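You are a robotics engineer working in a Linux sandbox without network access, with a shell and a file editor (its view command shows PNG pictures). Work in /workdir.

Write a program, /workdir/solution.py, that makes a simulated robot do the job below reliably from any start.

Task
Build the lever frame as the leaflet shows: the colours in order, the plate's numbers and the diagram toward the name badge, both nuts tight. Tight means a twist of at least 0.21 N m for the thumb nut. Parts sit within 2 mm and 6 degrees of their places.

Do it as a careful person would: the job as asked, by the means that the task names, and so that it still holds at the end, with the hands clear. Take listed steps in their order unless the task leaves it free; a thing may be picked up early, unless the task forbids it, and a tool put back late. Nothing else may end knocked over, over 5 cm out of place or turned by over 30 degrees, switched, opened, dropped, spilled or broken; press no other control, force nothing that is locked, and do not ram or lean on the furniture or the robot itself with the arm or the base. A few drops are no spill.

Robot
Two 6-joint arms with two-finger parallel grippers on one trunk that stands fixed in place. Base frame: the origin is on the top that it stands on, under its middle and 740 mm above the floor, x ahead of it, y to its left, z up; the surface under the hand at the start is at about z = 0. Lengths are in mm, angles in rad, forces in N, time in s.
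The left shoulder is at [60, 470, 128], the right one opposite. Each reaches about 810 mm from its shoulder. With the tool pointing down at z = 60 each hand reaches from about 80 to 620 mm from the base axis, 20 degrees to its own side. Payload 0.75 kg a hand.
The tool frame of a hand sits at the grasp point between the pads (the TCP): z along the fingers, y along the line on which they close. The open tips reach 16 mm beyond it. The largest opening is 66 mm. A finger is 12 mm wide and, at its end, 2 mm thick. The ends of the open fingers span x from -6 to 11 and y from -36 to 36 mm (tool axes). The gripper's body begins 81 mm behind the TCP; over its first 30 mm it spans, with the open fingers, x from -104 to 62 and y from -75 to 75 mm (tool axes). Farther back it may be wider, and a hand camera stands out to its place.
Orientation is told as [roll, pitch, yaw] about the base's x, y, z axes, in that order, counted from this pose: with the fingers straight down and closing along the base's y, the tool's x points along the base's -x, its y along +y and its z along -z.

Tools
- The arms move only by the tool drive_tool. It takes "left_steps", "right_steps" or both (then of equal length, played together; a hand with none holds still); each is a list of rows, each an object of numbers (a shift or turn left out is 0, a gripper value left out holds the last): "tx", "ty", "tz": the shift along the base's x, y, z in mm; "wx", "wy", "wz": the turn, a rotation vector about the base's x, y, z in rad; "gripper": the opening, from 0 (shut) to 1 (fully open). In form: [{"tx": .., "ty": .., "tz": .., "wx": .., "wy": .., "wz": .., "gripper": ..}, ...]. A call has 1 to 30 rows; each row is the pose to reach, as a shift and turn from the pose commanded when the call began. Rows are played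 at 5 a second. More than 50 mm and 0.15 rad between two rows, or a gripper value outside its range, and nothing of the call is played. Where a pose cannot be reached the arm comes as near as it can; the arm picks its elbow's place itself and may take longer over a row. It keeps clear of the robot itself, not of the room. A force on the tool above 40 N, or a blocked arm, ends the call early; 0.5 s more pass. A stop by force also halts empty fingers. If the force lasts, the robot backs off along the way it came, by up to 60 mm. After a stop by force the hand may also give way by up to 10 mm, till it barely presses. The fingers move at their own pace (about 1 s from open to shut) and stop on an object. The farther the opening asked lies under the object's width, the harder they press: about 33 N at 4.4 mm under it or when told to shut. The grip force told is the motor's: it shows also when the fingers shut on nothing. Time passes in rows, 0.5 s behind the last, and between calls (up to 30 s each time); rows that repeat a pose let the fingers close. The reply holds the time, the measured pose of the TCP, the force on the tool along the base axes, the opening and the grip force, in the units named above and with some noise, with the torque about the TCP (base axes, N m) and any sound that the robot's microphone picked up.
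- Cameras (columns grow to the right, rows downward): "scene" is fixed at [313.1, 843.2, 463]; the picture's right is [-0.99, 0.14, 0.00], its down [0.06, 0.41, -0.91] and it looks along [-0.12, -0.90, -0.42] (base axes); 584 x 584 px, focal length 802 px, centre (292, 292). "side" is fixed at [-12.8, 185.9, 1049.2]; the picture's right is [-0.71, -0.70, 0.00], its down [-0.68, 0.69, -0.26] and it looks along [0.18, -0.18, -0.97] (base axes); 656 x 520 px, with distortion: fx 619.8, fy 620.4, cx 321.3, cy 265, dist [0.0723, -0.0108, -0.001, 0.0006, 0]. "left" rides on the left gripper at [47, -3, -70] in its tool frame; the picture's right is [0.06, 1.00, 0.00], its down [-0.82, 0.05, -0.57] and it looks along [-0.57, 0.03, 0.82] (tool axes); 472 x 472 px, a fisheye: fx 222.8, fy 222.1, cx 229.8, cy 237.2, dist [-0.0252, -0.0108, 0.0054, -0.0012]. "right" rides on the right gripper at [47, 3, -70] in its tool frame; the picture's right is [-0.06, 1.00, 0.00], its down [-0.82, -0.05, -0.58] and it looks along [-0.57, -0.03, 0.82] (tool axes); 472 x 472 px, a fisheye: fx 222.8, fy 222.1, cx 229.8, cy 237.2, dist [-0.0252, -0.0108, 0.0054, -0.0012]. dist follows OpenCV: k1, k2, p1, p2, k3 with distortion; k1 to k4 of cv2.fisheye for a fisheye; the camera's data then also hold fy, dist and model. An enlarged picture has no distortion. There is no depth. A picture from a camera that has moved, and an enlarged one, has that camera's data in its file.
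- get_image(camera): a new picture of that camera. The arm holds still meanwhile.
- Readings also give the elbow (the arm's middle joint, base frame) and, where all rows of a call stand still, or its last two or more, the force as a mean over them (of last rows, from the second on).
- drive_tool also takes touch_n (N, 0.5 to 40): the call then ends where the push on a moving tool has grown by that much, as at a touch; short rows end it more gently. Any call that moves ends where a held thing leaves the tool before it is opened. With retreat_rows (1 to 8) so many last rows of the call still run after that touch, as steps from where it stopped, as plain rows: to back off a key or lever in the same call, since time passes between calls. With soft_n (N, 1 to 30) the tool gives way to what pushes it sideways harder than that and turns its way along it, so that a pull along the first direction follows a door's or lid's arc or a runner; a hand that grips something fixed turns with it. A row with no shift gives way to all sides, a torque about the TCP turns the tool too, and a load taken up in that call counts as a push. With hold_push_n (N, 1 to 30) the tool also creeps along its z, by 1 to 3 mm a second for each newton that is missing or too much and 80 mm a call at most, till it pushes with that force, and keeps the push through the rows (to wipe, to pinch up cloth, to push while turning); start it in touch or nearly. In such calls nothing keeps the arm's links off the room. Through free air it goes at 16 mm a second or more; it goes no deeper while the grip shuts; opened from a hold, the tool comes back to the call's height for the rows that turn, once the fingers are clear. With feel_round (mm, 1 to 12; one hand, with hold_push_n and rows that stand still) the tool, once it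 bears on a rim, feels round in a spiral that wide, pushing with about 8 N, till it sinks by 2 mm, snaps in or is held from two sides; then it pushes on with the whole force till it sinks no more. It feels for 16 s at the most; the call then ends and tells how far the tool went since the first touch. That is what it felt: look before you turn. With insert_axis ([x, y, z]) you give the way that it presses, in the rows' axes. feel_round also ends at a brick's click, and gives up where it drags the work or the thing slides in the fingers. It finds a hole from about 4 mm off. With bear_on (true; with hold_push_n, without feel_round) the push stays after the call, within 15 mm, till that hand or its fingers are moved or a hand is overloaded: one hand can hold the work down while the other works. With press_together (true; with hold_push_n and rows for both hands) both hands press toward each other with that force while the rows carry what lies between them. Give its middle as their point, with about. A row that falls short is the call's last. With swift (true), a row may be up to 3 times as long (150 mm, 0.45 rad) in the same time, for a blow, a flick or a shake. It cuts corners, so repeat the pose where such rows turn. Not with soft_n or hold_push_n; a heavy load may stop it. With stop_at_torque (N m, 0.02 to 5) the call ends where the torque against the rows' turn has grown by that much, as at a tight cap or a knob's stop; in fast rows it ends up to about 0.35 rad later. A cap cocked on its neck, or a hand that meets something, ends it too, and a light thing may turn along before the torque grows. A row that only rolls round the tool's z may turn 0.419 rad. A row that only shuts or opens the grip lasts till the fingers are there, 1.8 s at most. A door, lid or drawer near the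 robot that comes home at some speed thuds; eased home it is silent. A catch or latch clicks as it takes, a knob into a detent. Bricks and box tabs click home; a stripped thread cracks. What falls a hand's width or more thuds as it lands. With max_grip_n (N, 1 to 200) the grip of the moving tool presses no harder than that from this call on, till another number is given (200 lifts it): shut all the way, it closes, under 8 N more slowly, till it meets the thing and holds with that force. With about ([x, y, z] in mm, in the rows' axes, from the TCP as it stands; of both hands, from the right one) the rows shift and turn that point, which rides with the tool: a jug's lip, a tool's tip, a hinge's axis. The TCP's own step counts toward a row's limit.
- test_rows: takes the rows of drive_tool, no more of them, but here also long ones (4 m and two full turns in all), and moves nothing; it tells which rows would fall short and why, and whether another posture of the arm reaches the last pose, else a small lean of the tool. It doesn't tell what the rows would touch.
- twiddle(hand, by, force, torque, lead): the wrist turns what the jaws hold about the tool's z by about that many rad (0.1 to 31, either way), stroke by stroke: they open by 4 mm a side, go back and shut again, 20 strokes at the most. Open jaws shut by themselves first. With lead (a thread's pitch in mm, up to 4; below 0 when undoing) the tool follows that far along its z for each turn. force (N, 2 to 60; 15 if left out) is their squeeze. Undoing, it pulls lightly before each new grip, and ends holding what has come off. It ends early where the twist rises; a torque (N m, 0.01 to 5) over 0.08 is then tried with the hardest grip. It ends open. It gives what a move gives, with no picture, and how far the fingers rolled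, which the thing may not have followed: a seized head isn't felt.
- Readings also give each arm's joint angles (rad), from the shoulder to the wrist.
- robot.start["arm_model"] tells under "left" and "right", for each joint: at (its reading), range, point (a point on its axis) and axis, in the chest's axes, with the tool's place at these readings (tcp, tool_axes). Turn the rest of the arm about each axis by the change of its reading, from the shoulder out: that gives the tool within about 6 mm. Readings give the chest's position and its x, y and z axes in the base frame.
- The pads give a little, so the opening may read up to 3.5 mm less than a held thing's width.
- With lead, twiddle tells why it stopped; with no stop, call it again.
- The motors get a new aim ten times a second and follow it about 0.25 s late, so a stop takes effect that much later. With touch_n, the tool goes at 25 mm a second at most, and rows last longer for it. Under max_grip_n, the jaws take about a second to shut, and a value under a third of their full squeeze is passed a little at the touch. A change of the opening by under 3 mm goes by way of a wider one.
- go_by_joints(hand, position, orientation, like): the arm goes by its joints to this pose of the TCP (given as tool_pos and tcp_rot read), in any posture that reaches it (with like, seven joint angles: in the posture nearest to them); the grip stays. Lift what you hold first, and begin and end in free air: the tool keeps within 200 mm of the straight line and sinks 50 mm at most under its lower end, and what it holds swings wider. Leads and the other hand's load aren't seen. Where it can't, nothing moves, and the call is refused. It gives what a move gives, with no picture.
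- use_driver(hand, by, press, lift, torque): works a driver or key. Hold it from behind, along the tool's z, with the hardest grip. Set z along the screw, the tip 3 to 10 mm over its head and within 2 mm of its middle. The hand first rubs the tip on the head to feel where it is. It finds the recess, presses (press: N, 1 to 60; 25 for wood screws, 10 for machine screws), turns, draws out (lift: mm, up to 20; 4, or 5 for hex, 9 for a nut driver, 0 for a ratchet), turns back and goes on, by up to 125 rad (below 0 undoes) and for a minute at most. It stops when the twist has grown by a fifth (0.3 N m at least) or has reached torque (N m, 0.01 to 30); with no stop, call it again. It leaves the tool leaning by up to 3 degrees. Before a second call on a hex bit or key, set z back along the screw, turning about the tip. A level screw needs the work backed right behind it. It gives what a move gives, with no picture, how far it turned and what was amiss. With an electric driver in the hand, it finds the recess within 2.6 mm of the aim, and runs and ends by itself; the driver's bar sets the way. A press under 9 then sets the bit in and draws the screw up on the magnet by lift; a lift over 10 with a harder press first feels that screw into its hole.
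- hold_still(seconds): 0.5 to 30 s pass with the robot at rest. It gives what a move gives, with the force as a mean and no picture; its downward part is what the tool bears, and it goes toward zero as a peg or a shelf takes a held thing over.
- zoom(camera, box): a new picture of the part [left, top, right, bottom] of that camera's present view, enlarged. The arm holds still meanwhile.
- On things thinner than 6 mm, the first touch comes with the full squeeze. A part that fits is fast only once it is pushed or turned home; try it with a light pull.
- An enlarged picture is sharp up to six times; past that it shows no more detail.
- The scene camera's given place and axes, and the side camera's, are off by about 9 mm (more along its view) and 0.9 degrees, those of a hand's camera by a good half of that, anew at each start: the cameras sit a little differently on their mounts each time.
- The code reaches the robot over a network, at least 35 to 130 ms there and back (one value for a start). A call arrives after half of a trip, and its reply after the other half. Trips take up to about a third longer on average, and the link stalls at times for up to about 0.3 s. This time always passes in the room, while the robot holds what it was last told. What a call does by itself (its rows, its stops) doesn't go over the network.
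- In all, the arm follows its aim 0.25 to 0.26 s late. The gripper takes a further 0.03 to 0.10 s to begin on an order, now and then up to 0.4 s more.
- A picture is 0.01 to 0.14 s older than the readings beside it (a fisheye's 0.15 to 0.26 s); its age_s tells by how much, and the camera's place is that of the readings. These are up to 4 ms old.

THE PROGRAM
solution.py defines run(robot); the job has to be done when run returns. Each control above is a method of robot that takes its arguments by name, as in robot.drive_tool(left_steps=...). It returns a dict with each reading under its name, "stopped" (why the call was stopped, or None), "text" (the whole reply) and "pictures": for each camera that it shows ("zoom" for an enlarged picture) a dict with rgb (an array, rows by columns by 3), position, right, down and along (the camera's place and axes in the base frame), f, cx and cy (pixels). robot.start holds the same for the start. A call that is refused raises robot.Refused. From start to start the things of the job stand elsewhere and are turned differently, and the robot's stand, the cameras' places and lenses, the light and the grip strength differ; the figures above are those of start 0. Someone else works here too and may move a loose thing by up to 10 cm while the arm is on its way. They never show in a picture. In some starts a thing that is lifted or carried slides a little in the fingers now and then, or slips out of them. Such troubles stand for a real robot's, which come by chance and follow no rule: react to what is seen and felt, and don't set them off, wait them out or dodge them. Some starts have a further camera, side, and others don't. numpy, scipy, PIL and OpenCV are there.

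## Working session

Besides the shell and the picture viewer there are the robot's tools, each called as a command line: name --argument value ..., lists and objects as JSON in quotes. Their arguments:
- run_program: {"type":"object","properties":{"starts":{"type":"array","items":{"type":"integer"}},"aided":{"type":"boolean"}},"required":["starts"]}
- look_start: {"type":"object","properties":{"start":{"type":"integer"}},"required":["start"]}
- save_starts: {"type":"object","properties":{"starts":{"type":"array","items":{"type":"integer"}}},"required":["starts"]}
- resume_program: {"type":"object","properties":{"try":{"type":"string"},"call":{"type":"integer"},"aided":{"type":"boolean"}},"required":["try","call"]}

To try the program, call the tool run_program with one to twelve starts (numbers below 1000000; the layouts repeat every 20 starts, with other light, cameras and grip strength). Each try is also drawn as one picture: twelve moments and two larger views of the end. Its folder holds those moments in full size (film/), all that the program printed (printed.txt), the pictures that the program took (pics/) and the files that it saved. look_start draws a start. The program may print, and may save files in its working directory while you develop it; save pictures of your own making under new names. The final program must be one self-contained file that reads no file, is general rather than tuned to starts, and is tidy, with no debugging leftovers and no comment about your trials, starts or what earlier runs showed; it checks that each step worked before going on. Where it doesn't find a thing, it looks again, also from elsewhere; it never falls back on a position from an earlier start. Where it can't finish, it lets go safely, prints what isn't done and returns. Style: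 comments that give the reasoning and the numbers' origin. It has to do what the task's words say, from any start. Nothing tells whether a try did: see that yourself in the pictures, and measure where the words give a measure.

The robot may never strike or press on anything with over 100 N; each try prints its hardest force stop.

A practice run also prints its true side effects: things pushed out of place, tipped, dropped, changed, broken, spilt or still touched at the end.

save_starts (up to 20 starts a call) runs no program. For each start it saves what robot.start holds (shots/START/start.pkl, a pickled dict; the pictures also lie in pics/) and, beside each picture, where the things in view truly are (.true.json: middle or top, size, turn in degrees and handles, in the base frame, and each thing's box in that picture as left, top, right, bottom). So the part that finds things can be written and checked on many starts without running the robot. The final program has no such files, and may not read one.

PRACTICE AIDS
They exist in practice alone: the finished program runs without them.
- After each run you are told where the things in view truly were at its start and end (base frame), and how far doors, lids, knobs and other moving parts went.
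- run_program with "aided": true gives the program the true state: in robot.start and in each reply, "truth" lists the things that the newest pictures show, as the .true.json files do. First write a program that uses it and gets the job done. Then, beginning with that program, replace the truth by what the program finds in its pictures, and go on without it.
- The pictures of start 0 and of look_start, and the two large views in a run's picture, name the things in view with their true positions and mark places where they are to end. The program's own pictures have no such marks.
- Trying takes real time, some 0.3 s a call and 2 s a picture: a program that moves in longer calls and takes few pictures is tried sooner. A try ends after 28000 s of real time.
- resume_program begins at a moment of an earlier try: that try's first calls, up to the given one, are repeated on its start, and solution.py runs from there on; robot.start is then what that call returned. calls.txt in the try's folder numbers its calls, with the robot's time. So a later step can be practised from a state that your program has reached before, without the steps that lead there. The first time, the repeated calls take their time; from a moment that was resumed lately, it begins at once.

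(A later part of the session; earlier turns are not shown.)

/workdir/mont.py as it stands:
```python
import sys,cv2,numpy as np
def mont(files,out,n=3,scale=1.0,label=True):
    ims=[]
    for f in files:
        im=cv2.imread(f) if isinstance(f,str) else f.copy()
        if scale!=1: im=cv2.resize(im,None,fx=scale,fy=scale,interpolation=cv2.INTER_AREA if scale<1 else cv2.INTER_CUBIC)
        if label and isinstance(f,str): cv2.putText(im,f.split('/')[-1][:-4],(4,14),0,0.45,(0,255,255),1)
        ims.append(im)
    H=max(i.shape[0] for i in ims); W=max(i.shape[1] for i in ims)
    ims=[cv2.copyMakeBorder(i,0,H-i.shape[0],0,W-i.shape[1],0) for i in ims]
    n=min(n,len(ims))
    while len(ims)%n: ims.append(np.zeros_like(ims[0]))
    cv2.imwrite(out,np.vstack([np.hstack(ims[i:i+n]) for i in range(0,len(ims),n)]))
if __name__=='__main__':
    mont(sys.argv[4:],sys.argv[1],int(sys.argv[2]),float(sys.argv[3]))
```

run_program --starts '[32,34,36,39,40,44,31,45,46,47,48,49]' --aided true

```text
start 32: the program ran to its end; ended at 1255 s after 710 calls; force stops 0; side effects: none; picture: runs/030_start32/film.png
truly, at the start (base frame, mm): lever frame base middle [292.0, 59.0, 36.0], turned -76.0 degrees; yellow signal lever middle [323.0, 330.0, 67.0], turned -90.0 degrees; red signal lever middle [237.0, 386.0, 67.0], turned -90.0 degrees; blue signal lever middle [323.0, 274.0, 67.0], turned -90.0 degrees; black signal lever middle [237.0, 330.0, 67.0], turned -90.0 degrees; brown signal lever middle [323.0, 386.0, 67.0], turned -90.0 degrees; white signal lever middle [237.0, 274.0, 67.0], turned -90.0 degrees; slotted plate middle [282.0, -286.0, 21.0], turned -93.0 degrees; spacer pillar middle [209.0, -167.0, 23.0], turned -93.0 degrees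; spacer pillar middle [206.0, -217.0, 23.0], turned -93.0 degrees; track diagram middle [372.0, -291.0, 60.0], turned -93.0 degrees; thumb nut middle [203.0, -322.0, 13.0], turned 87.0 degrees; thumb nut middle [199.0, -387.0, 13.0], turned 87.0 degrees; lever frame leaflet middle [516.0, 36.0, 133.0], turned -93.0 degrees; lever board middle [280.0, 330.0, 7.0], turned -90.0 degrees; fittings board middle [287.0, -287.0, 10.0], turned -93.0 degrees
truly, at the end (base frame, mm): lever frame base middle [291.0, 57.0, 36.0], turned -76.0 degrees; yellow signal lever middle [255.0, 126.0, 79.0], turned -76.0 degrees; red signal lever middle [262.0, 97.0, 79.0], turned -76.0 degrees; blue signal lever middle [269.0, 68.0, 79.0], turned -77.0 degrees; black signal lever middle [276.0, 38.0, 79.0], turned -77.0 degrees; brown signal lever middle [284.0, 9.0, 79.0], turned -77.0 degrees; white signal lever middle [291.0, -20.0, 79.0], turned -76.0 degrees; slotted plate middle [274.0, 53.0, 55.0], turned -76.0 degrees; spacer pillar middle [244.0, 172.0, 35.0], turned -159.0 degrees; spacer pillar middle [302.0, -66.0, 35.0], turned 21.0 degrees; track diagram middle [333.0, 68.0, 72.0], turned -76.0 degrees; thumb nut middle [244.0, 172.0, 64.0], turned -31.0 degrees; thumb nut middle [302.0, -65.0, 64.0], turned 77.0 degrees; fittings board middle [287.0, -287.0, 10.0], turned -93.0 degrees; lever board middle [280.0, 330.0, 7.0], turned -90.0 degrees; lever frame leaflet middle [517.0, 36.0, 133.0], turned -93.0 degrees
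Fitted: the yellow lever
Fitted: the red lever
Fitted: the blue lever
Fitted: the black lever
Fitted: the brown lever
Fitted: the white lever
Fitted: the left pillar
Fitted: the right pillar
Setback: the plate catches on a stud
Fitted: the plate
Fitted: the left nut
Fitted: the right nut
Fitted: the diagram
The lever frame is built.
calls 710 time 1255.4 real 2151

start 34: the program ran to its end; ended at 1129 s after 664 calls; force stops 0; side effects: none; picture: runs/030_start34/film.png
truly, at the start (base frame, mm): lever frame base middle [286.0, 59.0, 36.0], turned -82.0 degrees; yellow signal lever middle [306.0, 343.0, 67.0], turned -80.0 degrees; red signal lever middle [212.0, 384.0, 67.0], turned -80.0 degrees; blue signal lever middle [316.0, 288.0, 67.0], turned -80.0 degrees; black signal lever middle [222.0, 329.0, 67.0], turned -80.0 degrees; brown signal lever middle [297.0, 399.0, 67.0], turned -80.0 degrees; white signal lever middle [231.0, 274.0, 67.0], turned -80.0 degrees; slotted plate middle [275.0, -291.0, 21.0], turned -90.0 degrees; spacer pillar middle [196.0, -176.0, 23.0], turned -90.0 degrees; spacer pillar middle [196.0, -226.0, 23.0], turned -90.0 degrees; track diagram middle [365.0, -291.0, 60.0], turned -90.0 degrees; thumb nut middle [198.0, -331.0, 13.0], turned 90.0 degrees; thumb nut middle [198.0, -396.0, 13.0], turned 90.0 degrees; lever frame leaflet middle [491.0, 44.0, 133.0], turned -90.0 degrees; lever board middle [264.0, 336.0, 7.0], turned -80.0 degrees; fittings board middle [280.0, -291.0, 10.0], turned -90.0 degrees
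truly, at the end (base frame, mm): lever frame base middle [286.0, 59.0, 36.0], turned -82.0 degrees; yellow signal lever middle [257.0, 131.0, 79.0], turned -82.0 degrees; red signal lever middle [262.0, 101.0, 79.0], turned -82.0 degrees; blue signal lever middle [266.0, 71.0, 79.0], turned -82.0 degrees; black signal lever middle [270.0, 41.0, 79.0], turned -82.0 degrees; brown signal lever middle [274.0, 12.0, 79.0], turned -82.0 degrees; white signal lever middle [278.0, -18.0, 79.0], turned -82.0 degrees; slotted plate middle [275.0, -290.0, 21.0], turned -90.0 degrees; spacer pillar middle [161.0, 15.0, 17.0], turned 67.0 degrees; spacer pillar middle [196.0, -225.0, 23.0], turned -90.0 degrees; track diagram middle [365.0, -291.0, 60.0], turned -90.0 degrees; thumb nut middle [198.0, -330.0, 13.0], turned 90.0 degrees; thumb nut middle [198.0, -395.0, 13.0], turned 90.0 degrees; fittings board middle [280.0, -290.0, 10.0], turned -90.0 degrees; lever board middle [264.0, 336.0, 7.0], turned -80.0 degrees; lever frame leaflet middle [491.0, 45.0, 133.0], turned -90.0 degrees
Fitted: the yellow lever
Fitted: the red lever
Fitted: the blue lever
Fitted: the black lever
Fitted: the brown lever
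Fitted: the white lever
Setback: the left arm: stopped in row 11 (left hand): the held thing left the tool; the commanded pose is now the measured one
Setback: the pillar is not where it was
Setback: not found: pillar
Setback: the left arm: it fell short
Setback: the left arm: it fell short
Setback: the left arm: it fell short
Not done: the left pillar, the right pillar, the plate, the left nut, the right nut, the diagram
calls 664 time 1129.2 real 1980

start 36: the program ran to its end; ended at 1230 s after 714 calls; force stops 0; side effects: none; picture: runs/030_start36/film.png
truly, at the start (base frame, mm): lever frame base middle [286.0, 68.0, 36.0], turned -85.0 degrees; yellow signal lever middle [317.0, 326.0, 67.0], turned -95.0 degrees; red signal lever middle [236.0, 389.0, 67.0], turned -95.0 degrees; blue signal lever middle [312.0, 270.0, 67.0], turned -95.0 degrees; black signal lever middle [231.0, 333.0, 67.0], turned -95.0 degrees; brown signal lever middle [321.0, 382.0, 67.0], turned -95.0 degrees; white signal lever middle [227.0, 277.0, 67.0], turned -95.0 degrees; slotted plate middle [285.0, -277.0, 21.0], turned -89.0 degrees; spacer pillar middle [202.0, -164.0, 23.0], turned -89.0 degrees; spacer pillar middle [203.0, -214.0, 23.0], turned -89.0 degrees; track diagram middle [375.0, -275.0, 60.0], turned -89.0 degrees; thumb nut middle [209.0, -319.0, 13.0], turned 91.0 degrees; thumb nut middle [210.0, -384.0, 13.0], turned 91.0 degrees; lever frame leaflet middle [493.0, 63.0, 133.0], turned -89.0 degrees; fittings board middle [290.0, -277.0, 10.0], turned -89.0 degrees; lever board middle [274.0, 330.0, 7.0], turned -95.0 degrees
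truly, at the end (base frame, mm): lever frame base middle [285.0, 68.0, 36.0], turned -85.0 degrees; yellow signal lever middle [260.0, 141.0, 79.0], turned -85.0 degrees; red signal lever middle [263.0, 111.0, 79.0], turned -85.0 degrees; blue signal lever middle [265.0, 81.0, 79.0], turned -85.0 degrees; black signal lever middle [268.0, 51.0, 79.0], turned -85.0 degrees; brown signal lever middle [271.0, 21.0, 79.0], turned -85.0 degrees; white signal lever middle [273.0, -9.0, 79.0], turned -85.0 degrees; slotted plate middle [267.0, 67.0, 55.0], turned -85.0 degrees; spacer pillar middle [257.0, 188.0, 35.0], turned 72.0 degrees; spacer pillar middle [277.0, -55.0, 35.0], turned -6.0 degrees; track diagram middle [329.0, 71.0, 72.0], turned -85.0 degrees; thumb nut middle [257.0, 188.0, 64.0], turned 8.0 degrees; thumb nut middle [277.0, -56.0, 64.0], turned -171.0 degrees; lever board middle [274.0, 330.0, 7.0], turned -95.0 degrees; fittings board middle [290.0, -277.0, 10.0], turned -89.0 degrees; lever frame leaflet middle [493.0, 63.0, 133.0], turned -89.0 degrees
Fitted: the yellow lever
Fitted: the red lever
Fitted: the blue lever
Fitted: the black lever
Fitted: the brown lever
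Fitted: the white lever
Fitted: the left pillar
Fitted: the right pillar
Fitted: the plate
Fitted: the left nut
Fitted: the right nut
Fitted: the diagram
The lever frame is built.
calls 714 time 1230.4 real 2096

start 39: the program ran to its end; ended at 1207 s after 702 calls; force stops 0; side effects: none; picture: runs/030_start39/film.png
truly, at the start (base frame, mm): lever frame base middle [294.0, 43.0, 36.0], turned -98.0 degrees; yellow signal lever middle [315.0, 345.0, 67.0], turned -81.0 degrees; red signal lever middle [221.0, 387.0, 67.0], turned -81.0 degrees; blue signal lever middle [324.0, 290.0, 67.0], turned -81.0 degrees; black signal lever middle [230.0, 331.0, 67.0], turned -81.0 degrees; brown signal lever middle [306.0, 400.0, 67.0], turned -81.0 degrees; white signal lever middle [239.0, 276.0, 67.0], turned -81.0 degrees; slotted plate middle [287.0, -281.0, 21.0], turned -88.0 degrees; spacer pillar middle [204.0, -168.0, 23.0], turned -88.0 degrees; spacer pillar middle [206.0, -218.0, 23.0], turned -88.0 degrees; track diagram middle [377.0, -279.0, 60.0], turned -88.0 degrees; thumb nut middle [212.0, -323.0, 13.0], turned 92.0 degrees; thumb nut middle [213.0, -388.0, 13.0], turned 92.0 degrees; lever frame leaflet middle [493.0, 60.0, 133.0], turned -88.0 degrees; fittings board middle [292.0, -281.0, 10.0], turned -88.0 degrees; lever board middle [273.0, 338.0, 7.0], turned -81.0 degrees
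truly, at the end (base frame, mm): lever frame base middle [293.0, 42.0, 36.0], turned -98.0 degrees; yellow signal lever middle [286.0, 119.0, 79.0], turned -98.0 degrees; red signal lever middle [281.0, 89.0, 79.0], turned -98.0 degrees; blue signal lever middle [277.0, 59.0, 79.0], turned -98.0 degrees; black signal lever middle [274.0, 30.0, 79.0], turned -98.0 degrees; brown signal lever middle [269.0, 0.0, 79.0], turned -98.0 degrees; white signal lever middle [265.0, -30.0, 79.0], turned -98.0 degrees; slotted plate middle [276.0, 45.0, 55.0], turned -98.0 degrees; spacer pillar middle [292.0, 166.0, 35.0], turned 164.0 degrees; spacer pillar middle [258.0, -76.0, 35.0], turned -22.0 degrees; track diagram middle [337.0, 36.0, 72.0], turned -98.0 degrees; thumb nut middle [292.0, 166.0, 64.0], turned -3.0 degrees; thumb nut middle [259.0, -76.0, 64.0], turned 174.0 degrees; fittings board middle [292.0, -281.0, 10.0], turned -88.0 degrees; lever board middle [273.0, 338.0, 7.0], turned -81.0 degrees; lever frame leaflet middle [493.0, 60.0, 133.0], turned -88.0 degrees
Fitted: the yellow lever
Fitted: the red lever
Fitted: the blue lever
Fitted: the black lever
Fitted: the brown lever
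Fitted: the white lever
Fitted: the left pillar
Fitted: the right pillar
Fitted: the plate
Fitted: the left nut
Setback: the nut is not where it was
Fitted: the right nut
Fitted: the diagram
The lever frame is built.
calls 702 time 1207.3 real 2049

start 40: the program ran to its end; ended at 739 s after 441 calls; force stops 0; side effects: none; picture: runs/030_start40/film.png
truly, at the start (base frame, mm): lever frame base middle [268.0, 33.0, 36.0], turned -85.0 degrees; yellow signal lever middle [305.0, 340.0, 67.0], turned -68.0 degrees; red signal lever middle [204.0, 360.0, 67.0], turned -68.0 degrees; blue signal lever middle [326.0, 289.0, 67.0], turned -68.0 degrees; black signal lever middle [225.0, 308.0, 67.0], turned -68.0 degrees; brown signal lever middle [284.0, 392.0, 67.0], turned -68.0 degrees; white signal lever middle [246.0, 256.0, 67.0], turned -68.0 degrees; slotted plate middle [285.0, -285.0, 21.0], turned -90.0 degrees; spacer pillar middle [205.0, -170.0, 23.0], turned -90.0 degrees; spacer pillar middle [205.0, -220.0, 23.0], turned -90.0 degrees; track diagram middle [375.0, -285.0, 60.0], turned -90.0 degrees; thumb nut middle [208.0, -325.0, 13.0], turned 90.0 degrees; thumb nut middle [208.0, -390.0, 13.0], turned 90.0 degrees; lever frame leaflet middle [500.0, 50.0, 133.0], turned -90.0 degrees; fittings board middle [290.0, -285.0, 10.0], turned -90.0 degrees; lever board middle [265.0, 324.0, 7.0], turned -68.0 degrees
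truly, at the end (base frame, mm): lever frame base middle [268.0, 33.0, 36.0], turned -85.0 degrees; yellow signal lever middle [243.0, 106.0, 79.0], turned -84.0 degrees; red signal lever middle [246.0, 76.0, 79.0], turned -85.0 degrees; blue signal lever middle [249.0, 47.0, 79.0], turned -85.0 degrees; black signal lever middle [252.0, 17.0, 79.0], turned -84.0 degrees; brown signal lever middle [255.0, -13.0, 79.0], turned -84.0 degrees; white signal lever middle [258.0, -43.0, 79.0], turned -84.0 degrees; slotted plate middle [251.0, 32.0, 55.0], turned -85.0 degrees; spacer pillar middle [239.0, 153.0, 35.0], turned 174.0 degrees; spacer pillar middle [262.0, -90.0, 35.0], turned 5.0 degrees; track diagram middle [375.0, -285.0, 60.0], turned -90.0 degrees; thumb nut middle [197.0, -24.0, 7.0], turned -158.0 degrees; thumb nut middle [208.0, -390.0, 13.0], turned 90.0 degrees; fittings board middle [290.0, -285.0, 10.0], turned -90.0 degrees; lever board middle [266.0, 326.0, 7.0], turned -68.0 degrees; lever frame leaflet middle [500.0, 50.0, 133.0], turned -90.0 degrees
Fitted: the yellow lever
Fitted: the red lever
Fitted: the blue lever
Fitted: the black lever
Fitted: the brown lever
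Setback: the left arm: stopped in row 8 (left hand): the held thing left the tool; the commanded pose is now the measured one
Fitted: the white lever
Fitted: the left pillar
Fitted: the right pillar
Setback: the right arm: stopped in row 3 (right hand): the held thing left the tool; the commanded pose is now the measured one
Fitted: the plate
Setback: the left hand's load has turned or slipped
Setback: the left hand finds no free way
Setback: the left hand finds no free way
Setback: the left hand finds no free way
Setback: the left hand finds no free way
Setback: the left hand finds no free way
Not done: the left nut, the right nut, the diagram
calls 441 time 738.6 real 1496

start 44: the program ran to its end; ended at 1276 s after 715 calls; force stops 0; side effects: none; picture: runs/030_start44/film.png
truly, at the start (base frame, mm): lever frame base middle [271.0, 31.0, 36.0], turned -86.0 degrees; yellow signal lever middle [304.0, 323.0, 67.0], turned -75.0 degrees; red signal lever middle [206.0, 355.0, 67.0], turned -75.0 degrees; blue signal lever middle [318.0, 269.0, 67.0], turned -75.0 degrees; black signal lever middle [220.0, 301.0, 67.0], turned -75.0 degrees; brown signal lever middle [289.0, 377.0, 67.0], turned -75.0 degrees; white signal lever middle [235.0, 247.0, 67.0], turned -75.0 degrees; slotted plate middle [285.0, -285.0, 21.0], turned -90.0 degrees; spacer pillar middle [205.0, -170.0, 23.0], turned -90.0 degrees; spacer pillar middle [205.0, -220.0, 23.0], turned -90.0 degrees; track diagram middle [375.0, -285.0, 60.0], turned -90.0 degrees; thumb nut middle [208.0, -325.0, 13.0], turned 90.0 degrees; thumb nut middle [208.0, -390.0, 13.0], turned 90.0 degrees; lever frame leaflet middle [500.0, 51.0, 133.0], turned -90.0 degrees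; lever board middle [262.0, 312.0, 7.0], turned -75.0 degrees; fittings board middle [290.0, -285.0, 10.0], turned -90.0 degrees
truly, at the end (base frame, mm): lever frame base middle [269.0, 30.0, 36.0], turned -86.0 degrees; yellow signal lever middle [246.0, 104.0, 79.0], turned -86.0 degrees; red signal lever middle [249.0, 73.0, 79.0], turned -86.0 degrees; blue signal lever middle [250.0, 44.0, 79.0], turned -86.0 degrees; black signal lever middle [252.0, 14.0, 79.0], turned -86.0 degrees; brown signal lever middle [254.0, -16.0, 79.0], turned -86.0 degrees; white signal lever middle [256.0, -46.0, 79.0], turned -86.0 degrees; slotted plate middle [251.0, 29.0, 55.0], turned -86.0 degrees; spacer pillar middle [243.0, 151.0, 35.0], turned -177.0 degrees; spacer pillar middle [258.0, -93.0, 35.0], turned 4.0 degrees; track diagram middle [313.0, 33.0, 72.0], turned -86.0 degrees; thumb nut middle [244.0, 150.0, 64.0], turned -9.0 degrees; thumb nut middle [259.0, -93.0, 64.0], turned -174.0 degrees; fittings board middle [290.0, -285.0, 10.0], turned -90.0 degrees; lever board middle [262.0, 312.0, 7.0], turned -75.0 degrees; lever frame leaflet middle [500.0, 50.0, 133.0], turned -90.0 degrees
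Fitted: the yellow lever
Fitted: the red lever
Fitted: the blue lever
Fitted: the black lever
Fitted: the brown lever
Fitted: the white lever
Fitted: the left pillar
Fitted: the right pillar
Fitted: the plate
Fitted: the left nut
Fitted: the right nut
Setback: the right hand's load has turned or slipped
Setback: the left arm: stopped in row 1 (right hand): the held thing left the tool; the commanded pose is now the measured one
Fitted: the diagram
The lever frame is built.
calls 715 time 1275.9 real 2143

start 31: the program ran to its end; ended at 1513 s after 808 calls; force stops 0; side effects: none; picture: runs/030_start31/film.png
truly, at the start (base frame, mm): lever frame base middle [300.0, 46.0, 36.0], turned -89.0 degrees; yellow signal lever middle [323.0, 330.0, 67.0], turned -90.0 degrees; red signal lever middle [237.0, 386.0, 67.0], turned -90.0 degrees; blue signal lever middle [323.0, 274.0, 67.0], turned -90.0 degrees; black signal lever middle [237.0, 330.0, 67.0], turned -90.0 degrees; brown signal lever middle [323.0, 386.0, 67.0], turned -90.0 degrees; white signal lever middle [237.0, 274.0, 67.0], turned -90.0 degrees; slotted plate middle [289.0, -284.0, 21.0], turned -91.0 degrees; spacer pillar middle [210.0, -168.0, 23.0], turned -91.0 degrees; spacer pillar middle [209.0, -218.0, 23.0], turned -91.0 degrees; track diagram middle [379.0, -285.0, 60.0], turned -91.0 degrees; thumb nut middle [211.0, -323.0, 13.0], turned 89.0 degrees; thumb nut middle [211.0, -388.0, 13.0], turned 89.0 degrees; lever frame leaflet middle [507.0, 49.0, 133.0], turned -91.0 degrees; fittings board middle [294.0, -284.0, 10.0], turned -91.0 degrees; lever board middle [280.0, 330.0, 7.0], turned -90.0 degrees
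truly, at the end (base frame, mm): lever frame base middle [299.0, 46.0, 36.0], turned -89.0 degrees; yellow signal lever middle [279.0, 120.0, 79.0], turned -89.0 degrees; red signal lever middle [280.0, 90.0, 79.0], turned -89.0 degrees; blue signal lever middle [281.0, 61.0, 79.0], turned -89.0 degrees; black signal lever middle [281.0, 31.0, 79.0], turned -89.0 degrees; brown signal lever middle [283.0, 0.0, 79.0], turned -89.0 degrees; white signal lever middle [283.0, -29.0, 79.0], turned -89.0 degrees; slotted plate middle [282.0, 46.0, 55.0], turned -89.0 degrees; spacer pillar middle [278.0, 168.0, 35.0], turned 116.0 degrees; spacer pillar middle [284.0, -77.0, 35.0], turned -21.0 degrees; track diagram middle [343.0, 47.0, 72.0], turned -88.0 degrees; thumb nut middle [278.0, 168.0, 64.0], turned -131.0 degrees; thumb nut middle [284.0, -76.0, 64.0], turned 138.0 degrees; fittings board middle [294.0, -284.0, 10.0], turned -91.0 degrees; lever board middle [280.0, 330.0, 7.0], turned -90.0 degrees; lever frame leaflet middle [507.0, 49.0, 133.0], turned -90.0 degrees
Fitted: the yellow lever
Fitted: the red lever
Setback: the left arm: stopped in row 16 (left hand): the held thing left the tool; the commanded pose is now the measured one
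Fitted: the blue lever
Fitted: the black lever
Fitted: the brown lever
Fitted: the white lever
Fitted: the left pillar
Fitted: the right pillar
Fitted: the plate
Fitted: the left nut
Fitted: the right nut
Fitted: the diagram
The lever frame is built.
calls 808 time 1512.5 real 2578

start 45: the program ran to its end; ended at 1277 s after 750 calls; force stops 0; side effects: none; picture: runs/030_start45/film.png
truly, at the start (base frame, mm): lever frame base middle [293.0, 49.0, 36.0], turned -97.0 degrees; yellow signal lever middle [307.0, 328.0, 67.0], turned -84.0 degrees; red signal lever middle [216.0, 375.0, 67.0], turned -84.0 degrees; blue signal lever middle [313.0, 272.0, 67.0], turned -84.0 degrees; black signal lever middle [221.0, 320.0, 67.0], turned -84.0 degrees; brown signal lever middle [302.0, 384.0, 67.0], turned -84.0 degrees; white signal lever middle [227.0, 264.0, 67.0], turned -84.0 degrees; slotted plate middle [287.0, -285.0, 21.0], turned -89.0 degrees; spacer pillar middle [205.0, -172.0, 23.0], turned -89.0 degrees; spacer pillar middle [206.0, -222.0, 23.0], turned -89.0 degrees; track diagram middle [377.0, -284.0, 60.0], turned -89.0 degrees; thumb nut middle [211.0, -327.0, 13.0], turned 91.0 degrees; thumb nut middle [212.0, -392.0, 13.0], turned 91.0 degrees; lever frame leaflet middle [496.0, 54.0, 133.0], turned -89.0 degrees; fittings board middle [292.0, -285.0, 10.0], turned -89.0 degrees; lever board middle [264.0, 324.0, 7.0], turned -84.0 degrees
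truly, at the end (base frame, mm): lever frame base middle [293.0, 48.0, 36.0], turned -97.0 degrees; yellow signal lever middle [284.0, 125.0, 79.0], turned -97.0 degrees; red signal lever middle [280.0, 95.0, 79.0], turned -97.0 degrees; blue signal lever middle [277.0, 66.0, 79.0], turned -97.0 degrees; black signal lever middle [273.0, 36.0, 79.0], turned -97.0 degrees; brown signal lever middle [269.0, 6.0, 79.0], turned -97.0 degrees; white signal lever middle [266.0, -24.0, 79.0], turned -97.0 degrees; slotted plate middle [276.0, 51.0, 55.0], turned -97.0 degrees; spacer pillar middle [290.0, 172.0, 35.0], turned 16.0 degrees; spacer pillar middle [260.0, -71.0, 35.0], turned -6.0 degrees; track diagram middle [336.0, 43.0, 72.0], turned -97.0 degrees; thumb nut middle [290.0, 172.0, 64.0], turned -49.0 degrees; thumb nut middle [260.0, -71.0, 64.0], turned 173.0 degrees; fittings board middle [292.0, -285.0, 10.0], turned -89.0 degrees; lever board middle [264.0, 324.0, 7.0], turned -84.0 degrees; lever frame leaflet middle [496.0, 54.0, 133.0], turned -89.0 degrees
Fitted: the yellow lever
Fitted: the red lever
Fitted: the blue lever
Fitted: the black lever
Fitted: the brown lever
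Fitted: the white lever
Setback: the pillar is not where it was
Fitted: the left pillar
Fitted: the right pillar
Fitted: the plate
Fitted: the left nut
Fitted: the right nut
Fitted: the diagram
The lever frame is built.
calls 750 time 1276.5 real 2164

start 46: the program ran to its end; ended at 1201 s after 705 calls; force stops 0; side effects: none; picture: runs/030_start46/film.png
truly, at the start (base frame, mm): lever frame base middle [261.0, 29.0, 36.0], turned -91.0 degrees; yellow signal lever middle [310.0, 324.0, 67.0], turned -88.0 degrees; red signal lever middle [222.0, 377.0, 67.0], turned -88.0 degrees; blue signal lever middle [312.0, 268.0, 67.0], turned -88.0 degrees; black signal lever middle [224.0, 321.0, 67.0], turned -88.0 degrees; brown signal lever middle [308.0, 380.0, 67.0], turned -88.0 degrees; white signal lever middle [226.0, 265.0, 67.0], turned -88.0 degrees; slotted plate middle [285.0, -285.0, 21.0], turned -90.0 degrees; spacer pillar middle [205.0, -170.0, 23.0], turned -90.0 degrees; spacer pillar middle [205.0, -220.0, 23.0], turned -90.0 degrees; track diagram middle [375.0, -285.0, 60.0], turned -90.0 degrees; thumb nut middle [208.0, -325.0, 13.0], turned 90.0 degrees; thumb nut middle [208.0, -390.0, 13.0], turned 90.0 degrees; lever frame leaflet middle [500.0, 50.0, 133.0], turned -90.0 degrees; fittings board middle [290.0, -285.0, 10.0], turned -90.0 degrees; lever board middle [267.0, 322.0, 7.0], turned -88.0 degrees
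truly, at the end (base frame, mm): lever frame base middle [261.0, 29.0, 36.0], turned -91.0 degrees; yellow signal lever middle [244.0, 104.0, 79.0], turned -91.0 degrees; red signal lever middle [243.0, 75.0, 79.0], turned -91.0 degrees; blue signal lever middle [243.0, 44.0, 79.0], turned -91.0 degrees; black signal lever middle [242.0, 15.0, 79.0], turned -91.0 degrees; brown signal lever middle [242.0, -16.0, 79.0], turned -91.0 degrees; white signal lever middle [241.0, -45.0, 79.0], turned -91.0 degrees; slotted plate middle [242.0, 30.0, 55.0], turned -91.0 degrees; spacer pillar middle [245.0, 152.0, 35.0], turned 157.0 degrees; spacer pillar middle [240.0, -92.0, 35.0], turned 10.0 degrees; track diagram middle [305.0, 28.0, 72.0], turned -91.0 degrees; thumb nut middle [245.0, 152.0, 64.0], turned -38.0 degrees; thumb nut middle [240.0, -92.0, 64.0], turned 136.0 degrees; fittings board middle [290.0, -285.0, 10.0], turned -90.0 degrees; lever board middle [267.0, 323.0, 7.0], turned -88.0 degrees; lever frame leaflet middle [500.0, 50.0, 133.0], turned -90.0 degrees
Fitted: the yellow lever
Fitted: the red lever
Fitted: the blue lever
Fitted: the black lever
Fitted: the brown lever
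Fitted: the white lever
Setback: the right hand's load has turned or slipped
Setback: the left arm: stopped in row 1 (right hand): the held thing left the tool; the commanded pose is now the measured one
Fitted: the left pillar
Fitted: the right pillar
Fitted: the plate
Fitted: the left nut
Fitted: the right nut
Fitted: the diagram
The lever frame is built.
calls 705 time 1200.6 real 2048

start 47: the program ran to its end; ended at 1100 s after 633 calls; force stops 0; side effects: none; picture: runs/030_start47/film.png
truly, at the start (base frame, mm): lever frame base middle [285.0, 51.0, 36.0], turned -76.0 degrees; yellow signal lever middle [323.0, 330.0, 67.0], turned -90.0 degrees; red signal lever middle [237.0, 386.0, 67.0], turned -90.0 degrees; blue signal lever middle [323.0, 274.0, 67.0], turned -90.0 degrees; black signal lever middle [237.0, 330.0, 67.0], turned -90.0 degrees; brown signal lever middle [323.0, 386.0, 67.0], turned -90.0 degrees; white signal lever middle [237.0, 274.0, 67.0], turned -90.0 degrees; slotted plate middle [288.0, -291.0, 21.0], turned -89.0 degrees; spacer pillar middle [206.0, -177.0, 23.0], turned -89.0 degrees; spacer pillar middle [207.0, -227.0, 23.0], turned -89.0 degrees; track diagram middle [378.0, -290.0, 60.0], turned -89.0 degrees; thumb nut middle [211.0, -332.0, 13.0], turned 91.0 degrees; thumb nut middle [212.0, -397.0, 13.0], turned 91.0 degrees; lever frame leaflet middle [498.0, 47.0, 133.0], turned -89.0 degrees; fittings board middle [293.0, -291.0, 10.0], turned -89.0 degrees; lever board middle [280.0, 330.0, 7.0], turned -90.0 degrees
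truly, at the end (base frame, mm): lever frame base middle [284.0, 50.0, 36.0], turned -76.0 degrees; yellow signal lever middle [249.0, 118.0, 79.0], turned -76.0 degrees; red signal lever middle [256.0, 89.0, 79.0], turned -76.0 degrees; blue signal lever middle [263.0, 60.0, 79.0], turned -76.0 degrees; black signal lever middle [270.0, 31.0, 79.0], turned -76.0 degrees; brown signal lever middle [278.0, 2.0, 79.0], turned -76.0 degrees; white signal lever middle [285.0, -27.0, 79.0], turned -76.0 degrees; slotted plate middle [267.0, 45.0, 55.0], turned -76.0 degrees; spacer pillar middle [237.0, 164.0, 35.0], turned -136.0 degrees; spacer pillar middle [296.0, -73.0, 35.0], turned 26.0 degrees; track diagram middle [327.0, 61.0, 72.0], turned -76.0 degrees; thumb nut middle [237.0, 164.0, 64.0], turned 38.0 degrees; thumb nut middle [296.0, -73.0, 64.0], turned -166.0 degrees; lever board middle [280.0, 330.0, 7.0], turned -90.0 degrees; fittings board middle [293.0, -291.0, 10.0], turned -89.0 degrees; lever frame leaflet middle [498.0, 47.0, 133.0], turned -89.0 degrees
Fitted: the yellow lever
Fitted: the red lever
Fitted: the blue lever
Fitted: the black lever
Fitted: the brown lever
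Fitted: the white lever
Fitted: the left pillar
Fitted: the right pillar
Fitted: the plate
Setback: the nut is not where it was
Fitted: the left nut
Fitted: the right nut
Fitted: the diagram
The lever frame is built.
calls 633 time 1100.4 real 1951

start 48: the program ran to its end; ended at 1132 s after 674 calls; force stops 0; side effects: none; picture: runs/030_start48/film.png
truly, at the start (base frame, mm): lever frame base middle [288.0, 46.0, 36.0], turned -99.0 degrees; yellow signal lever middle [308.0, 335.0, 67.0], turned -88.0 degrees; red signal lever middle [220.0, 388.0, 67.0], turned -88.0 degrees; blue signal lever middle [309.0, 279.0, 67.0], turned -88.0 degrees; black signal lever middle [222.0, 332.0, 67.0], turned -88.0 degrees; brown signal lever middle [306.0, 391.0, 67.0], turned -88.0 degrees; white signal lever middle [223.0, 276.0, 67.0], turned -88.0 degrees; slotted plate middle [283.0, -278.0, 21.0], turned -91.0 degrees; spacer pillar middle [205.0, -161.0, 23.0], turned -91.0 degrees; spacer pillar middle [204.0, -211.0, 23.0], turned -91.0 degrees; track diagram middle [373.0, -281.0, 60.0], turned -91.0 degrees; thumb nut middle [205.0, -316.0, 13.0], turned 89.0 degrees; thumb nut middle [203.0, -382.0, 13.0], turned 89.0 degrees; lever frame leaflet middle [506.0, 52.0, 133.0], turned -91.0 degrees; fittings board middle [287.0, -278.0, 10.0], turned -91.0 degrees; lever board middle [265.0, 333.0, 7.0], turned -88.0 degrees
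truly, at the end (base frame, mm): lever frame base middle [288.0, 46.0, 36.0], turned -99.0 degrees; yellow signal lever middle [283.0, 123.0, 79.0], turned -99.0 degrees; red signal lever middle [278.0, 93.0, 79.0], turned -99.0 degrees; blue signal lever middle [273.0, 64.0, 79.0], turned -99.0 degrees; black signal lever middle [268.0, 34.0, 79.0], turned -99.0 degrees; brown signal lever middle [263.0, 5.0, 79.0], turned -99.0 degrees; white signal lever middle [259.0, -25.0, 79.0], turned -99.0 degrees; slotted plate middle [270.0, 48.0, 55.0], turned -99.0 degrees; spacer pillar middle [290.0, 169.0, 35.0], turned -89.0 degrees; spacer pillar middle [250.0, -72.0, 35.0], turned -35.0 degrees; track diagram middle [332.0, 38.0, 72.0], turned -99.0 degrees; thumb nut middle [291.0, 169.0, 64.0], turned 174.0 degrees; thumb nut middle [251.0, -71.0, 64.0], turned 66.0 degrees; lever board middle [265.0, 333.0, 7.0], turned -88.0 degrees; fittings board middle [287.0, -278.0, 10.0], turned -91.0 degrees; lever frame leaflet middle [506.0, 52.0, 133.0], turned -91.0 degrees
Fitted: the yellow lever
Fitted: the red lever
Fitted: the blue lever
Fitted: the black lever
Fitted: the brown lever
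Fitted: the white lever
Setback: the pillar is not where it was
Fitted: the left pillar
Fitted: the right pillar
Fitted: the plate
Fitted: the left nut
Fitted: the right nut
Fitted: the diagram
The lever frame is built.
calls 674 time 1132.0 real 2001

start 49: the program ran to its end; ended at 2234 s after 903 calls; force stops 0; side effects: none; picture: runs/030_start49/film.png
truly, at the start (base frame, mm): lever frame base middle [287.0, 40.0, 36.0], turned -96.0 degrees; yellow signal lever middle [305.0, 335.0, 67.0], turned -89.0 degrees; red signal lever middle [217.0, 389.0, 67.0], turned -89.0 degrees; blue signal lever middle [306.0, 279.0, 67.0], turned -89.0 degrees; black signal lever middle [219.0, 333.0, 67.0], turned -89.0 degrees; brown signal lever middle [303.0, 391.0, 67.0], turned -89.0 degrees; white signal lever middle [220.0, 277.0, 67.0], turned -89.0 degrees; slotted plate middle [293.0, -285.0, 21.0], turned -87.0 degrees; spacer pillar middle [208.0, -174.0, 23.0], turned -87.0 degrees; spacer pillar middle [210.0, -224.0, 23.0], turned -87.0 degrees; track diagram middle [383.0, -281.0, 60.0], turned -87.0 degrees; thumb nut middle [217.0, -328.0, 13.0], turned 93.0 degrees; thumb nut middle [220.0, -393.0, 13.0], turned 93.0 degrees; fittings board middle [298.0, -285.0, 10.0], turned -87.0 degrees; lever frame leaflet middle [493.0, 59.0, 133.0], turned -87.0 degrees; lever board middle [262.0, 334.0, 7.0], turned -89.0 degrees
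truly, at the end (base frame, mm): lever frame base middle [287.0, 40.0, 36.0], turned -96.0 degrees; yellow signal lever middle [280.0, 116.0, 80.0], turned -96.0 degrees; red signal lever middle [277.0, 87.0, 80.0], turned -96.0 degrees; blue signal lever middle [274.0, 57.0, 80.0], turned -96.0 degrees; black signal lever middle [271.0, 28.0, 80.0], turned -96.0 degrees; brown signal lever middle [269.0, -2.0, 80.0], turned -95.0 degrees; white signal lever middle [257.0, -33.0, 80.0], turned -96.0 degrees; slotted plate middle [275.0, 43.0, 105.0], turned -93.0 degrees; spacer pillar middle [280.0, 163.0, 35.0], turned -163.0 degrees; spacer pillar middle [257.0, -79.0, 35.0], turned -14.0 degrees; track diagram middle [383.0, -281.0, 60.0], turned -88.0 degrees; thumb nut middle [217.0, -328.0, 13.0], turned 93.0 degrees; thumb nut middle [220.0, -393.0, 13.0], turned 93.0 degrees; lever board middle [261.0, 334.0, 7.0], turned -89.0 degrees; fittings board middle [297.0, -285.0, 10.0], turned -88.0 degrees; lever frame leaflet middle [493.0, 60.0, 133.0], turned -87.0 degrees
Fitted: the yellow lever
Fitted: the red lever
Fitted: the blue lever
Fitted: the black lever
Fitted: the brown lever
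Fitted: the white lever
Fitted: the left pillar
Fitted: the right pillar
Setback: the right arm: stopped in row 5 (right hand): the held thing left the tool; the commanded pose is now the measured one
Setback: not found: plate
Traceback (most recent call last):
  File "solution.py", line 1955, in look
    v = _look(self, points)
  File "solution.py", line 854, in look
    picture = self.robot.zoom(camera=self.side, box=box)["pictures"]["zoom"]
              ~~~~~~~~~~~~~~~^^^^^^^^^^^^^^^^^^^^^^^^^^^
  File "solution.py", line 1927, in call
    if time.time() - T0[0] > CAP[0]: raise RuntimeError('real-time cap')
                                     ^^^^^^^^^^^^^^^^^^^^^^^^^^^^^^^^^^^
RuntimeError: real-time cap
calls 903 time 2234.2 real 3621
```

```bash
cd /workdir && cat lg.sh && grep -n "TROUBLE" runs/030_start*/say.txt | cut -c1-330
```

```text
#!/bin/bash
# lg.sh RUN from to : log lines between these calls
f=runs/$1/say.txt; [ -f $f ] || f=runs/$1/printed.txt
awk -v a=$2 -v b=$3 '/^\[[0-9]+ /{n=substr($1,2)+0; if(n>=a&&n<=b) print}' $f | sed 's/(the readings are from after the stop)//; s/; the commanded pose is now the measured one//; s/array//' | cut -c1-${W:-200}
runs/030_start31/say.txt:62:[118 174s] TROUBLE the left arm: stopped in row 16 (left hand): the held thing left the tool; the commanded pose is now the measured one ('thought', array([284., 47., 56., -1., -3., -89.]), 'true', [([323.0, 274.0, 99.0], -90.0, 0), ([95.0, 32.0, 9.0], -14.0, 90)], 'base', [([300.0, 46.0, 36.0], -89.0
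runs/030_start32/say.txt:154:[311 462s] TROUBLE the plate catches on a stud ('thought', array([280., 53., 56., -0., -1., -76.]), 'true', [([274.0, 54.0, 55.0], -76.0, 0)], 'base', [([292.0, 59.0, 36.0], -76.0, 0)])
runs/030_start34/say.txt:104:[210 317s] TROUBLE the left arm: stopped in row 11 (left hand): the held thing left the tool; the commanded pose is now the measured one ('thought', array([181., 146., 80., 0., -0., 35.]), 'true', [([162.0, 13.0, 50.0], -8.0, 0), ([196.0, -225.0, 23.0], -90.0, 0), ([151.0, 191.0, 8.0], 92.0, 90)], 'b
runs/030_start34/say.txt:129:[252 393s] TROUBLE the pillar is not where it was ('thought', array([171., 191., 9., 2., -90., 2.]), 'true', [([134.0, 262.0, 8.0], 90.0, 90), ([196.0, -225.0, 23.0], -90.0, 0)], 'base', [([286.0, 59.0, 36.0], -82.0, 0)])
runs/030_start34/say.txt:306:[578 987s] TROUBLE not found: pillar ('thought', array([171., 191., 9., 2., -90., 2.]), 'true', [([134.0, 262.0, 8.0], 90.0, 90), ([196.0, -225.0, 23.0], -90.0, 0)], 'base', [([286.0, 59.0, 36.0], -82.0, 0)])
runs/030_start34/say.txt:342:[648 1104s] TROUBLE the left arm: it fell short ('thought', array([164., 47., 40., 7., 9., -80.]), 'true', [([134.0, 261.0, 40.0], 90.0, 90), ([196.0, -225.0, 23.0], -90.0, 0), ([160.0, 45.0, 58.0], 77.0, 10)], 'base', [([286.0, 59.0, 36.0], -82.0, 0)])
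runs/030_start34/say.txt:343:[663 1128s] TROUBLE the left arm: it fell short 
runs/030_start34/say.txt:344:[664 1129s] TROUBLE the left arm: it fell short 
runs/030_start39/say.txt:268:[524 864s] TROUBLE the nut is not where it was ('thought', array([ 218., -383., 6., 0., 0., -133.]), 'true', [([292.0, 166.0, 64.0], -3.0, 0), ([263.0, -336.0, 13.0], 67.0, 0)], 'base', [([294.0, 43.0, 36.0], -98.0, 0)])
runs/030_start40/say.txt:90:[174 270s] TROUBLE the left arm: stopped in row 8 (left hand): the held thing left the tool; the commanded pose is now the measured one ('thought', array([193., 96., 136., -0., -2., -82.]), 'true', [([244.0, 256.0, 78.0], -69.0, 1), ([226.0, 256.0, 17.0], -68.0, 87)], 'base', [([268.0, 33.0, 36.0], -8
runs/030_start40/say.txt:143:[308 496s] TROUBLE the right arm: stopped in row 3 (right hand): the held thing left the tool; the commanded pose is now the measured one ('thought', array([ 285., -283., 34., 0., 0., -90.]), 'true', [([283.0, -285.0, 21.0], -90.0, 0)], 'base', [([268.0, 33.0, 36.0], -85.0, 0)])
runs/030_start40/say.txt:189:[400 640s] TROUBLE the left hand's load has turned or slipped ('thought', array([151., -53., 34., -0., -0., -38.]), 'true', [([148.0, -52.0, 20.0], 29.0, 1), ([208.0, -390.0, 13.0], 90.0, 0), ([182.0, -38.0, 14.0], -160.0, 154), ([197.0, -24.0, 7.0], -158.0, 180)], 'base', [([268.0, 33.0, 36.0], -85.
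runs/030_start40/say.txt:200:[422 690s] TROUBLE the left hand finds no free way ('thought', array([200., -21., 15., 177., 12., 1.]), 'true', [([197.0, -24.0, 7.0], -158.0, 180), ([208.0, -390.0, 13.0], 90.0, 0)], 'base', [([268.0, 33.0, 36.0], -85.0, 0)])
runs/030_start40/say.txt:202:[426 702s] TROUBLE the left hand finds no free way ('thought', array([200., -21., 15., 177., 12., 1.]), 'true', [([197.0, -24.0, 7.0], -158.0, 180), ([208.0, -390.0, 13.0], 90.0, 0)], 'base', [([268.0, 33.0, 36.0], -85.0, 0)])
runs/030_start40/say.txt:204:[430 713s] TROUBLE the left hand finds no free way ('thought', array([200., -21., 15., 177., 12., 1.]), 'true', [([197.0, -24.0, 7.0], -158.0, 180), ([208.0, -390.0, 13.0], 90.0, 0)], 'base', [([268.0, 33.0, 36.0], -85.0, 0)])
runs/030_start40/say.txt:206:[434 724s] TROUBLE the left hand finds no free way ('thought', array([200., -21., 15., 177., 12., 1.]), 'true', [([197.0, -24.0, 7.0], -158.0, 180), ([208.0, -390.0, 13.0], 90.0, 0)], 'base', [([268.0, 33.0, 36.0], -85.0, 0)])
runs/030_start40/say.txt:208:[438 735s] TROUBLE the left hand finds no free way ('thought', array([200., -21., 15., 177., 12., 1.]), 'true', [([197.0, -24.0, 7.0], -158.0, 180), ([208.0, -390.0, 13.0], 90.0, 0)], 'base', [([268.0, 33.0, 36.0], -85.0, 0)])
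runs/030_start44/say.txt:338:[661 1189s] TROUBLE the right hand's load has turned or slipped ('thought', array([ 375., -285., 42., 1., -1., -89.]), 'true', [([374.0, -286.0, 61.0], -90.0, 1), ([375.0, -291.0, 66.0], -90.0, 5)], 'base', [([269.0, 30.0, 36.0], -86.0, 0)])
runs/030_start44/say.txt:340:[664 1192s] TROUBLE the left arm: stopped in row 1 (right hand): the held thing left the tool; the commanded pose is now the measured one ('thought', array([ 375., -285., 42., 1., -1., -89.]), 'true', [([375.0, -291.0, 66.0], -90.0, 5)], 'base', [([269.0, 30.0, 36.0], -86.0, 0)])
runs/030_start45/say.txt:102:[210 310s] TROUBLE the pillar is not where it was ('thought', array([165., 14., 0., 0., 0., 60.]), 'true', [([196.0, 70.0, 17.0], -40.0, 0), ([206.0, -222.0, 23.0], -89.0, 0)], 'base', [([293.0, 49.0, 36.0], -97.0, 0)])
runs/030_start46/say.txt:111:[225 333s] TROUBLE the right hand's load has turned or slipped ('thought', array([ 149., -51., 33., 0., -1., -149.]), 'true', [([206.0, -168.0, 55.0], -91.0, 0), ([205.0, -220.0, 23.0], -90.0, 0), ([143.0, -52.0, 17.0], -140.0, 0)], 'base', [([261.0, 29.0, 36.0], -91.0, 0)])
runs/030_start46/say.txt:113:[228 336s] TROUBLE the left arm: stopped in row 1 (right hand): the held thing left the tool; the commanded pose is now the measured one ('thought', array([ 149., -51., 33., 0., -1., -149.]), 'true', [([143.0, -52.0, 17.0], -140.0, 0), ([205.0, -220.0, 23.0], -90.0, 0)], 'base', [([261.0, 29.0, 36.0]
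runs/030_start47/say.txt:150:[298 430s] TROUBLE the nut is not where it was ('thought', array([ 213., -331., 6., 0., 0., -105.]), 'true', [([310.0, -329.0, 13.0], 95.0, 0), ([212.0, -397.0, 13.0], 91.0, 0)], 'base', [([285.0, 51.0, 36.0], -76.0, 0)])
runs/030_start48/say.txt:104:[215 313s] TROUBLE the pillar is not where it was ('thought', array([164., 14., 0., 0., 0., 90.]), 'true', [([113.0, 24.0, 17.0], 9.0, 0), ([204.0, -211.0, 23.0], -91.0, 0)], 'base', [([288.0, 46.0, 36.0], -99.0, 0)])
runs/030_start49/say.txt:131:[266 409s] TROUBLE the right arm: stopped in row 5 (right hand): the held thing left the tool; the commanded pose is now the measured one ('thought', array([267., 39., 149., 0., 0., -96.]), 'true', [([242.0, 51.0, 156.0], -96.0, 6), ([275.0, 43.0, 105.0], -93.0, 56)], 'base', [([287.0, 40.0, 36.0], -
runs/030_start49/say.txt:322:[625 1404s] TROUBLE not found: plate ('thought', array([267., 39., 150., 0., -0., -96.]), 'true', [([275.0, 43.0, 105.0], -93.0, 56)], 'base', [([287.0, 40.0, 36.0], -96.0, 0)])
```

```bash
cd /workdir && cat dev.py && ls runs/030_start34
```

```text
import sys,pickle,json,time,glob,os
import numpy as np, cv2
for f in sorted(glob.glob('/workdir/src/p[0-9]*.py')): exec(open(f).read())
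from mont import mont
np.set_printoptions(precision=2,suppress=True,linewidth=170)
def xyzw(m): return np.r_[m[:3,3],np.degrees(turn_of(m))]
def overlay(view,items,scale=1,im=None):
    if im is None: im=cv2.resize(view.lens['rgb'][:,:,::-1],None,fx=scale,fy=scale,interpolation=cv2.INTER_CUBIC)
    for shape,place,bl in items:
        o=Outline(view,shape,place,bl)
        if not len(o.pixels): continue
        d=view.edge_offsets(o.pixels,o.normals,2)
        for u,n,e,w in zip(o.pixels,o.normals,d,o.weights):
            if w<0.05: continue
            p=(u+0.5)*scale-0.5; t=np.array([-n[1],n[0]])*1.2*scale**.5
            cv2.line(im,tuple(np.round((p-t)*16).astype(int)),tuple(np.round((p+t)*16).astype(int)),(0,255,0) if abs(e)<0.7 else (0,0,255),1,cv2.LINE_AA,4)
    return im
def truth(s):
    th={}
    for c in ['scene','side','left','right']:
        p=f'/workdir/shots/{s%20}/pics/000_{c}.true.json'
        if os.path.exists(p):
            for t in json.load(open(p))['things']: th[t['name']]=t
    return th
class Run:
    def __init__(s,name):
        s.dir=glob.glob(f'/workdir/runs/{name}')[0]; s.log=pickle.load(open(s.dir+'/log.pkl','rb')); s.__dict__.update(s.log); s.start=int(s.dir.split('start')[-1])
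        files=sorted(glob.glob(s.dir+'/pics/*.png'),key=lambda f:int(os.path.basename(f).split('_')[0]))
        calls=s.log.get('pics') or [int(l.split()[0]) for l in open(s.dir+'/calls.txt') if l.split()[-1] in('zoom','get_image')]
        s.file=dict(zip(calls[::-1],files[::-1]))
    def rgb(s,lens): return cv2.imread(s.file[lens['call']])[:,:,::-1].copy()
    def view(s,v): return View(dict(v[0],rgb=s.rgb(v[0])),v[1],v[2])
    def shape(s,f):
        if isinstance(f['shape'],str): return globals()[f['shape']]
        x=Shape(1); x.__dict__.update(f['shape']); return x
    def show(s,n,scale=1):
        "all fits made on the picture of call n"
        im=None
        for f in s.fits:
            for v in f['views']:
                if v[0]['call']==n: im=overlay(s.view(v),[(s.shape(f),f['pose'],f['blockers'])],scale,im)
        if im is None: im=cv2.resize(cv2.imread(s.file[n]),None,fx=scale,fy=scale)
        cv2.putText(im,str(n),(4,16),0,0.55,(0,255,255),2); return im
    def true(s,n=None):
        "newest truth of each thing up to call n"
        out={}
        for k,tr in s.truth:
            if n is not None and k>n: break
            for t in tr: out[t['name']]=t
        return out
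def mkarm(fr):
    a=object.__new__(Arm); a.__dict__.update(fr[3]); return a

def say(*a): print(*a)
def thaw(o, seen):
    if isinstance(o, tuple) and o and isinstance(o[0], str) and o[0][:1] == '@':
        if o[0] == '@spy': return None
        if o[0] == '@tuple': return tuple(thaw(o[1], seen))
        if o[0] == '@shape': return globals()[o[1]]
        if o[2] not in seen:
            seen[o[2]] = x = object.__new__(globals()[o[1]]); x.__dict__.update(thaw(o[3], seen))
        return seen[o[2]]
    if isinstance(o, dict): return {k: thaw(v, seen) for k, v in o.items()}
    if isinstance(o, list): return [thaw(v, seen) for v in o]
    return o
def loadjob(run,name='fail'): return thaw(pickle.load(open(glob.glob(f'/workdir/runs/{run}')[0]+f'/ck_{name}.pkl','rb'))[1],{})
calls.txt
ck_lever.pkl
ck_trouble209.pkl
ck_trouble251.pkl
ck_trouble577.pkl
ck_trouble647.pkl
film
film.png
log.pkl
pics
printed.txt
say.txt
solution.py
```

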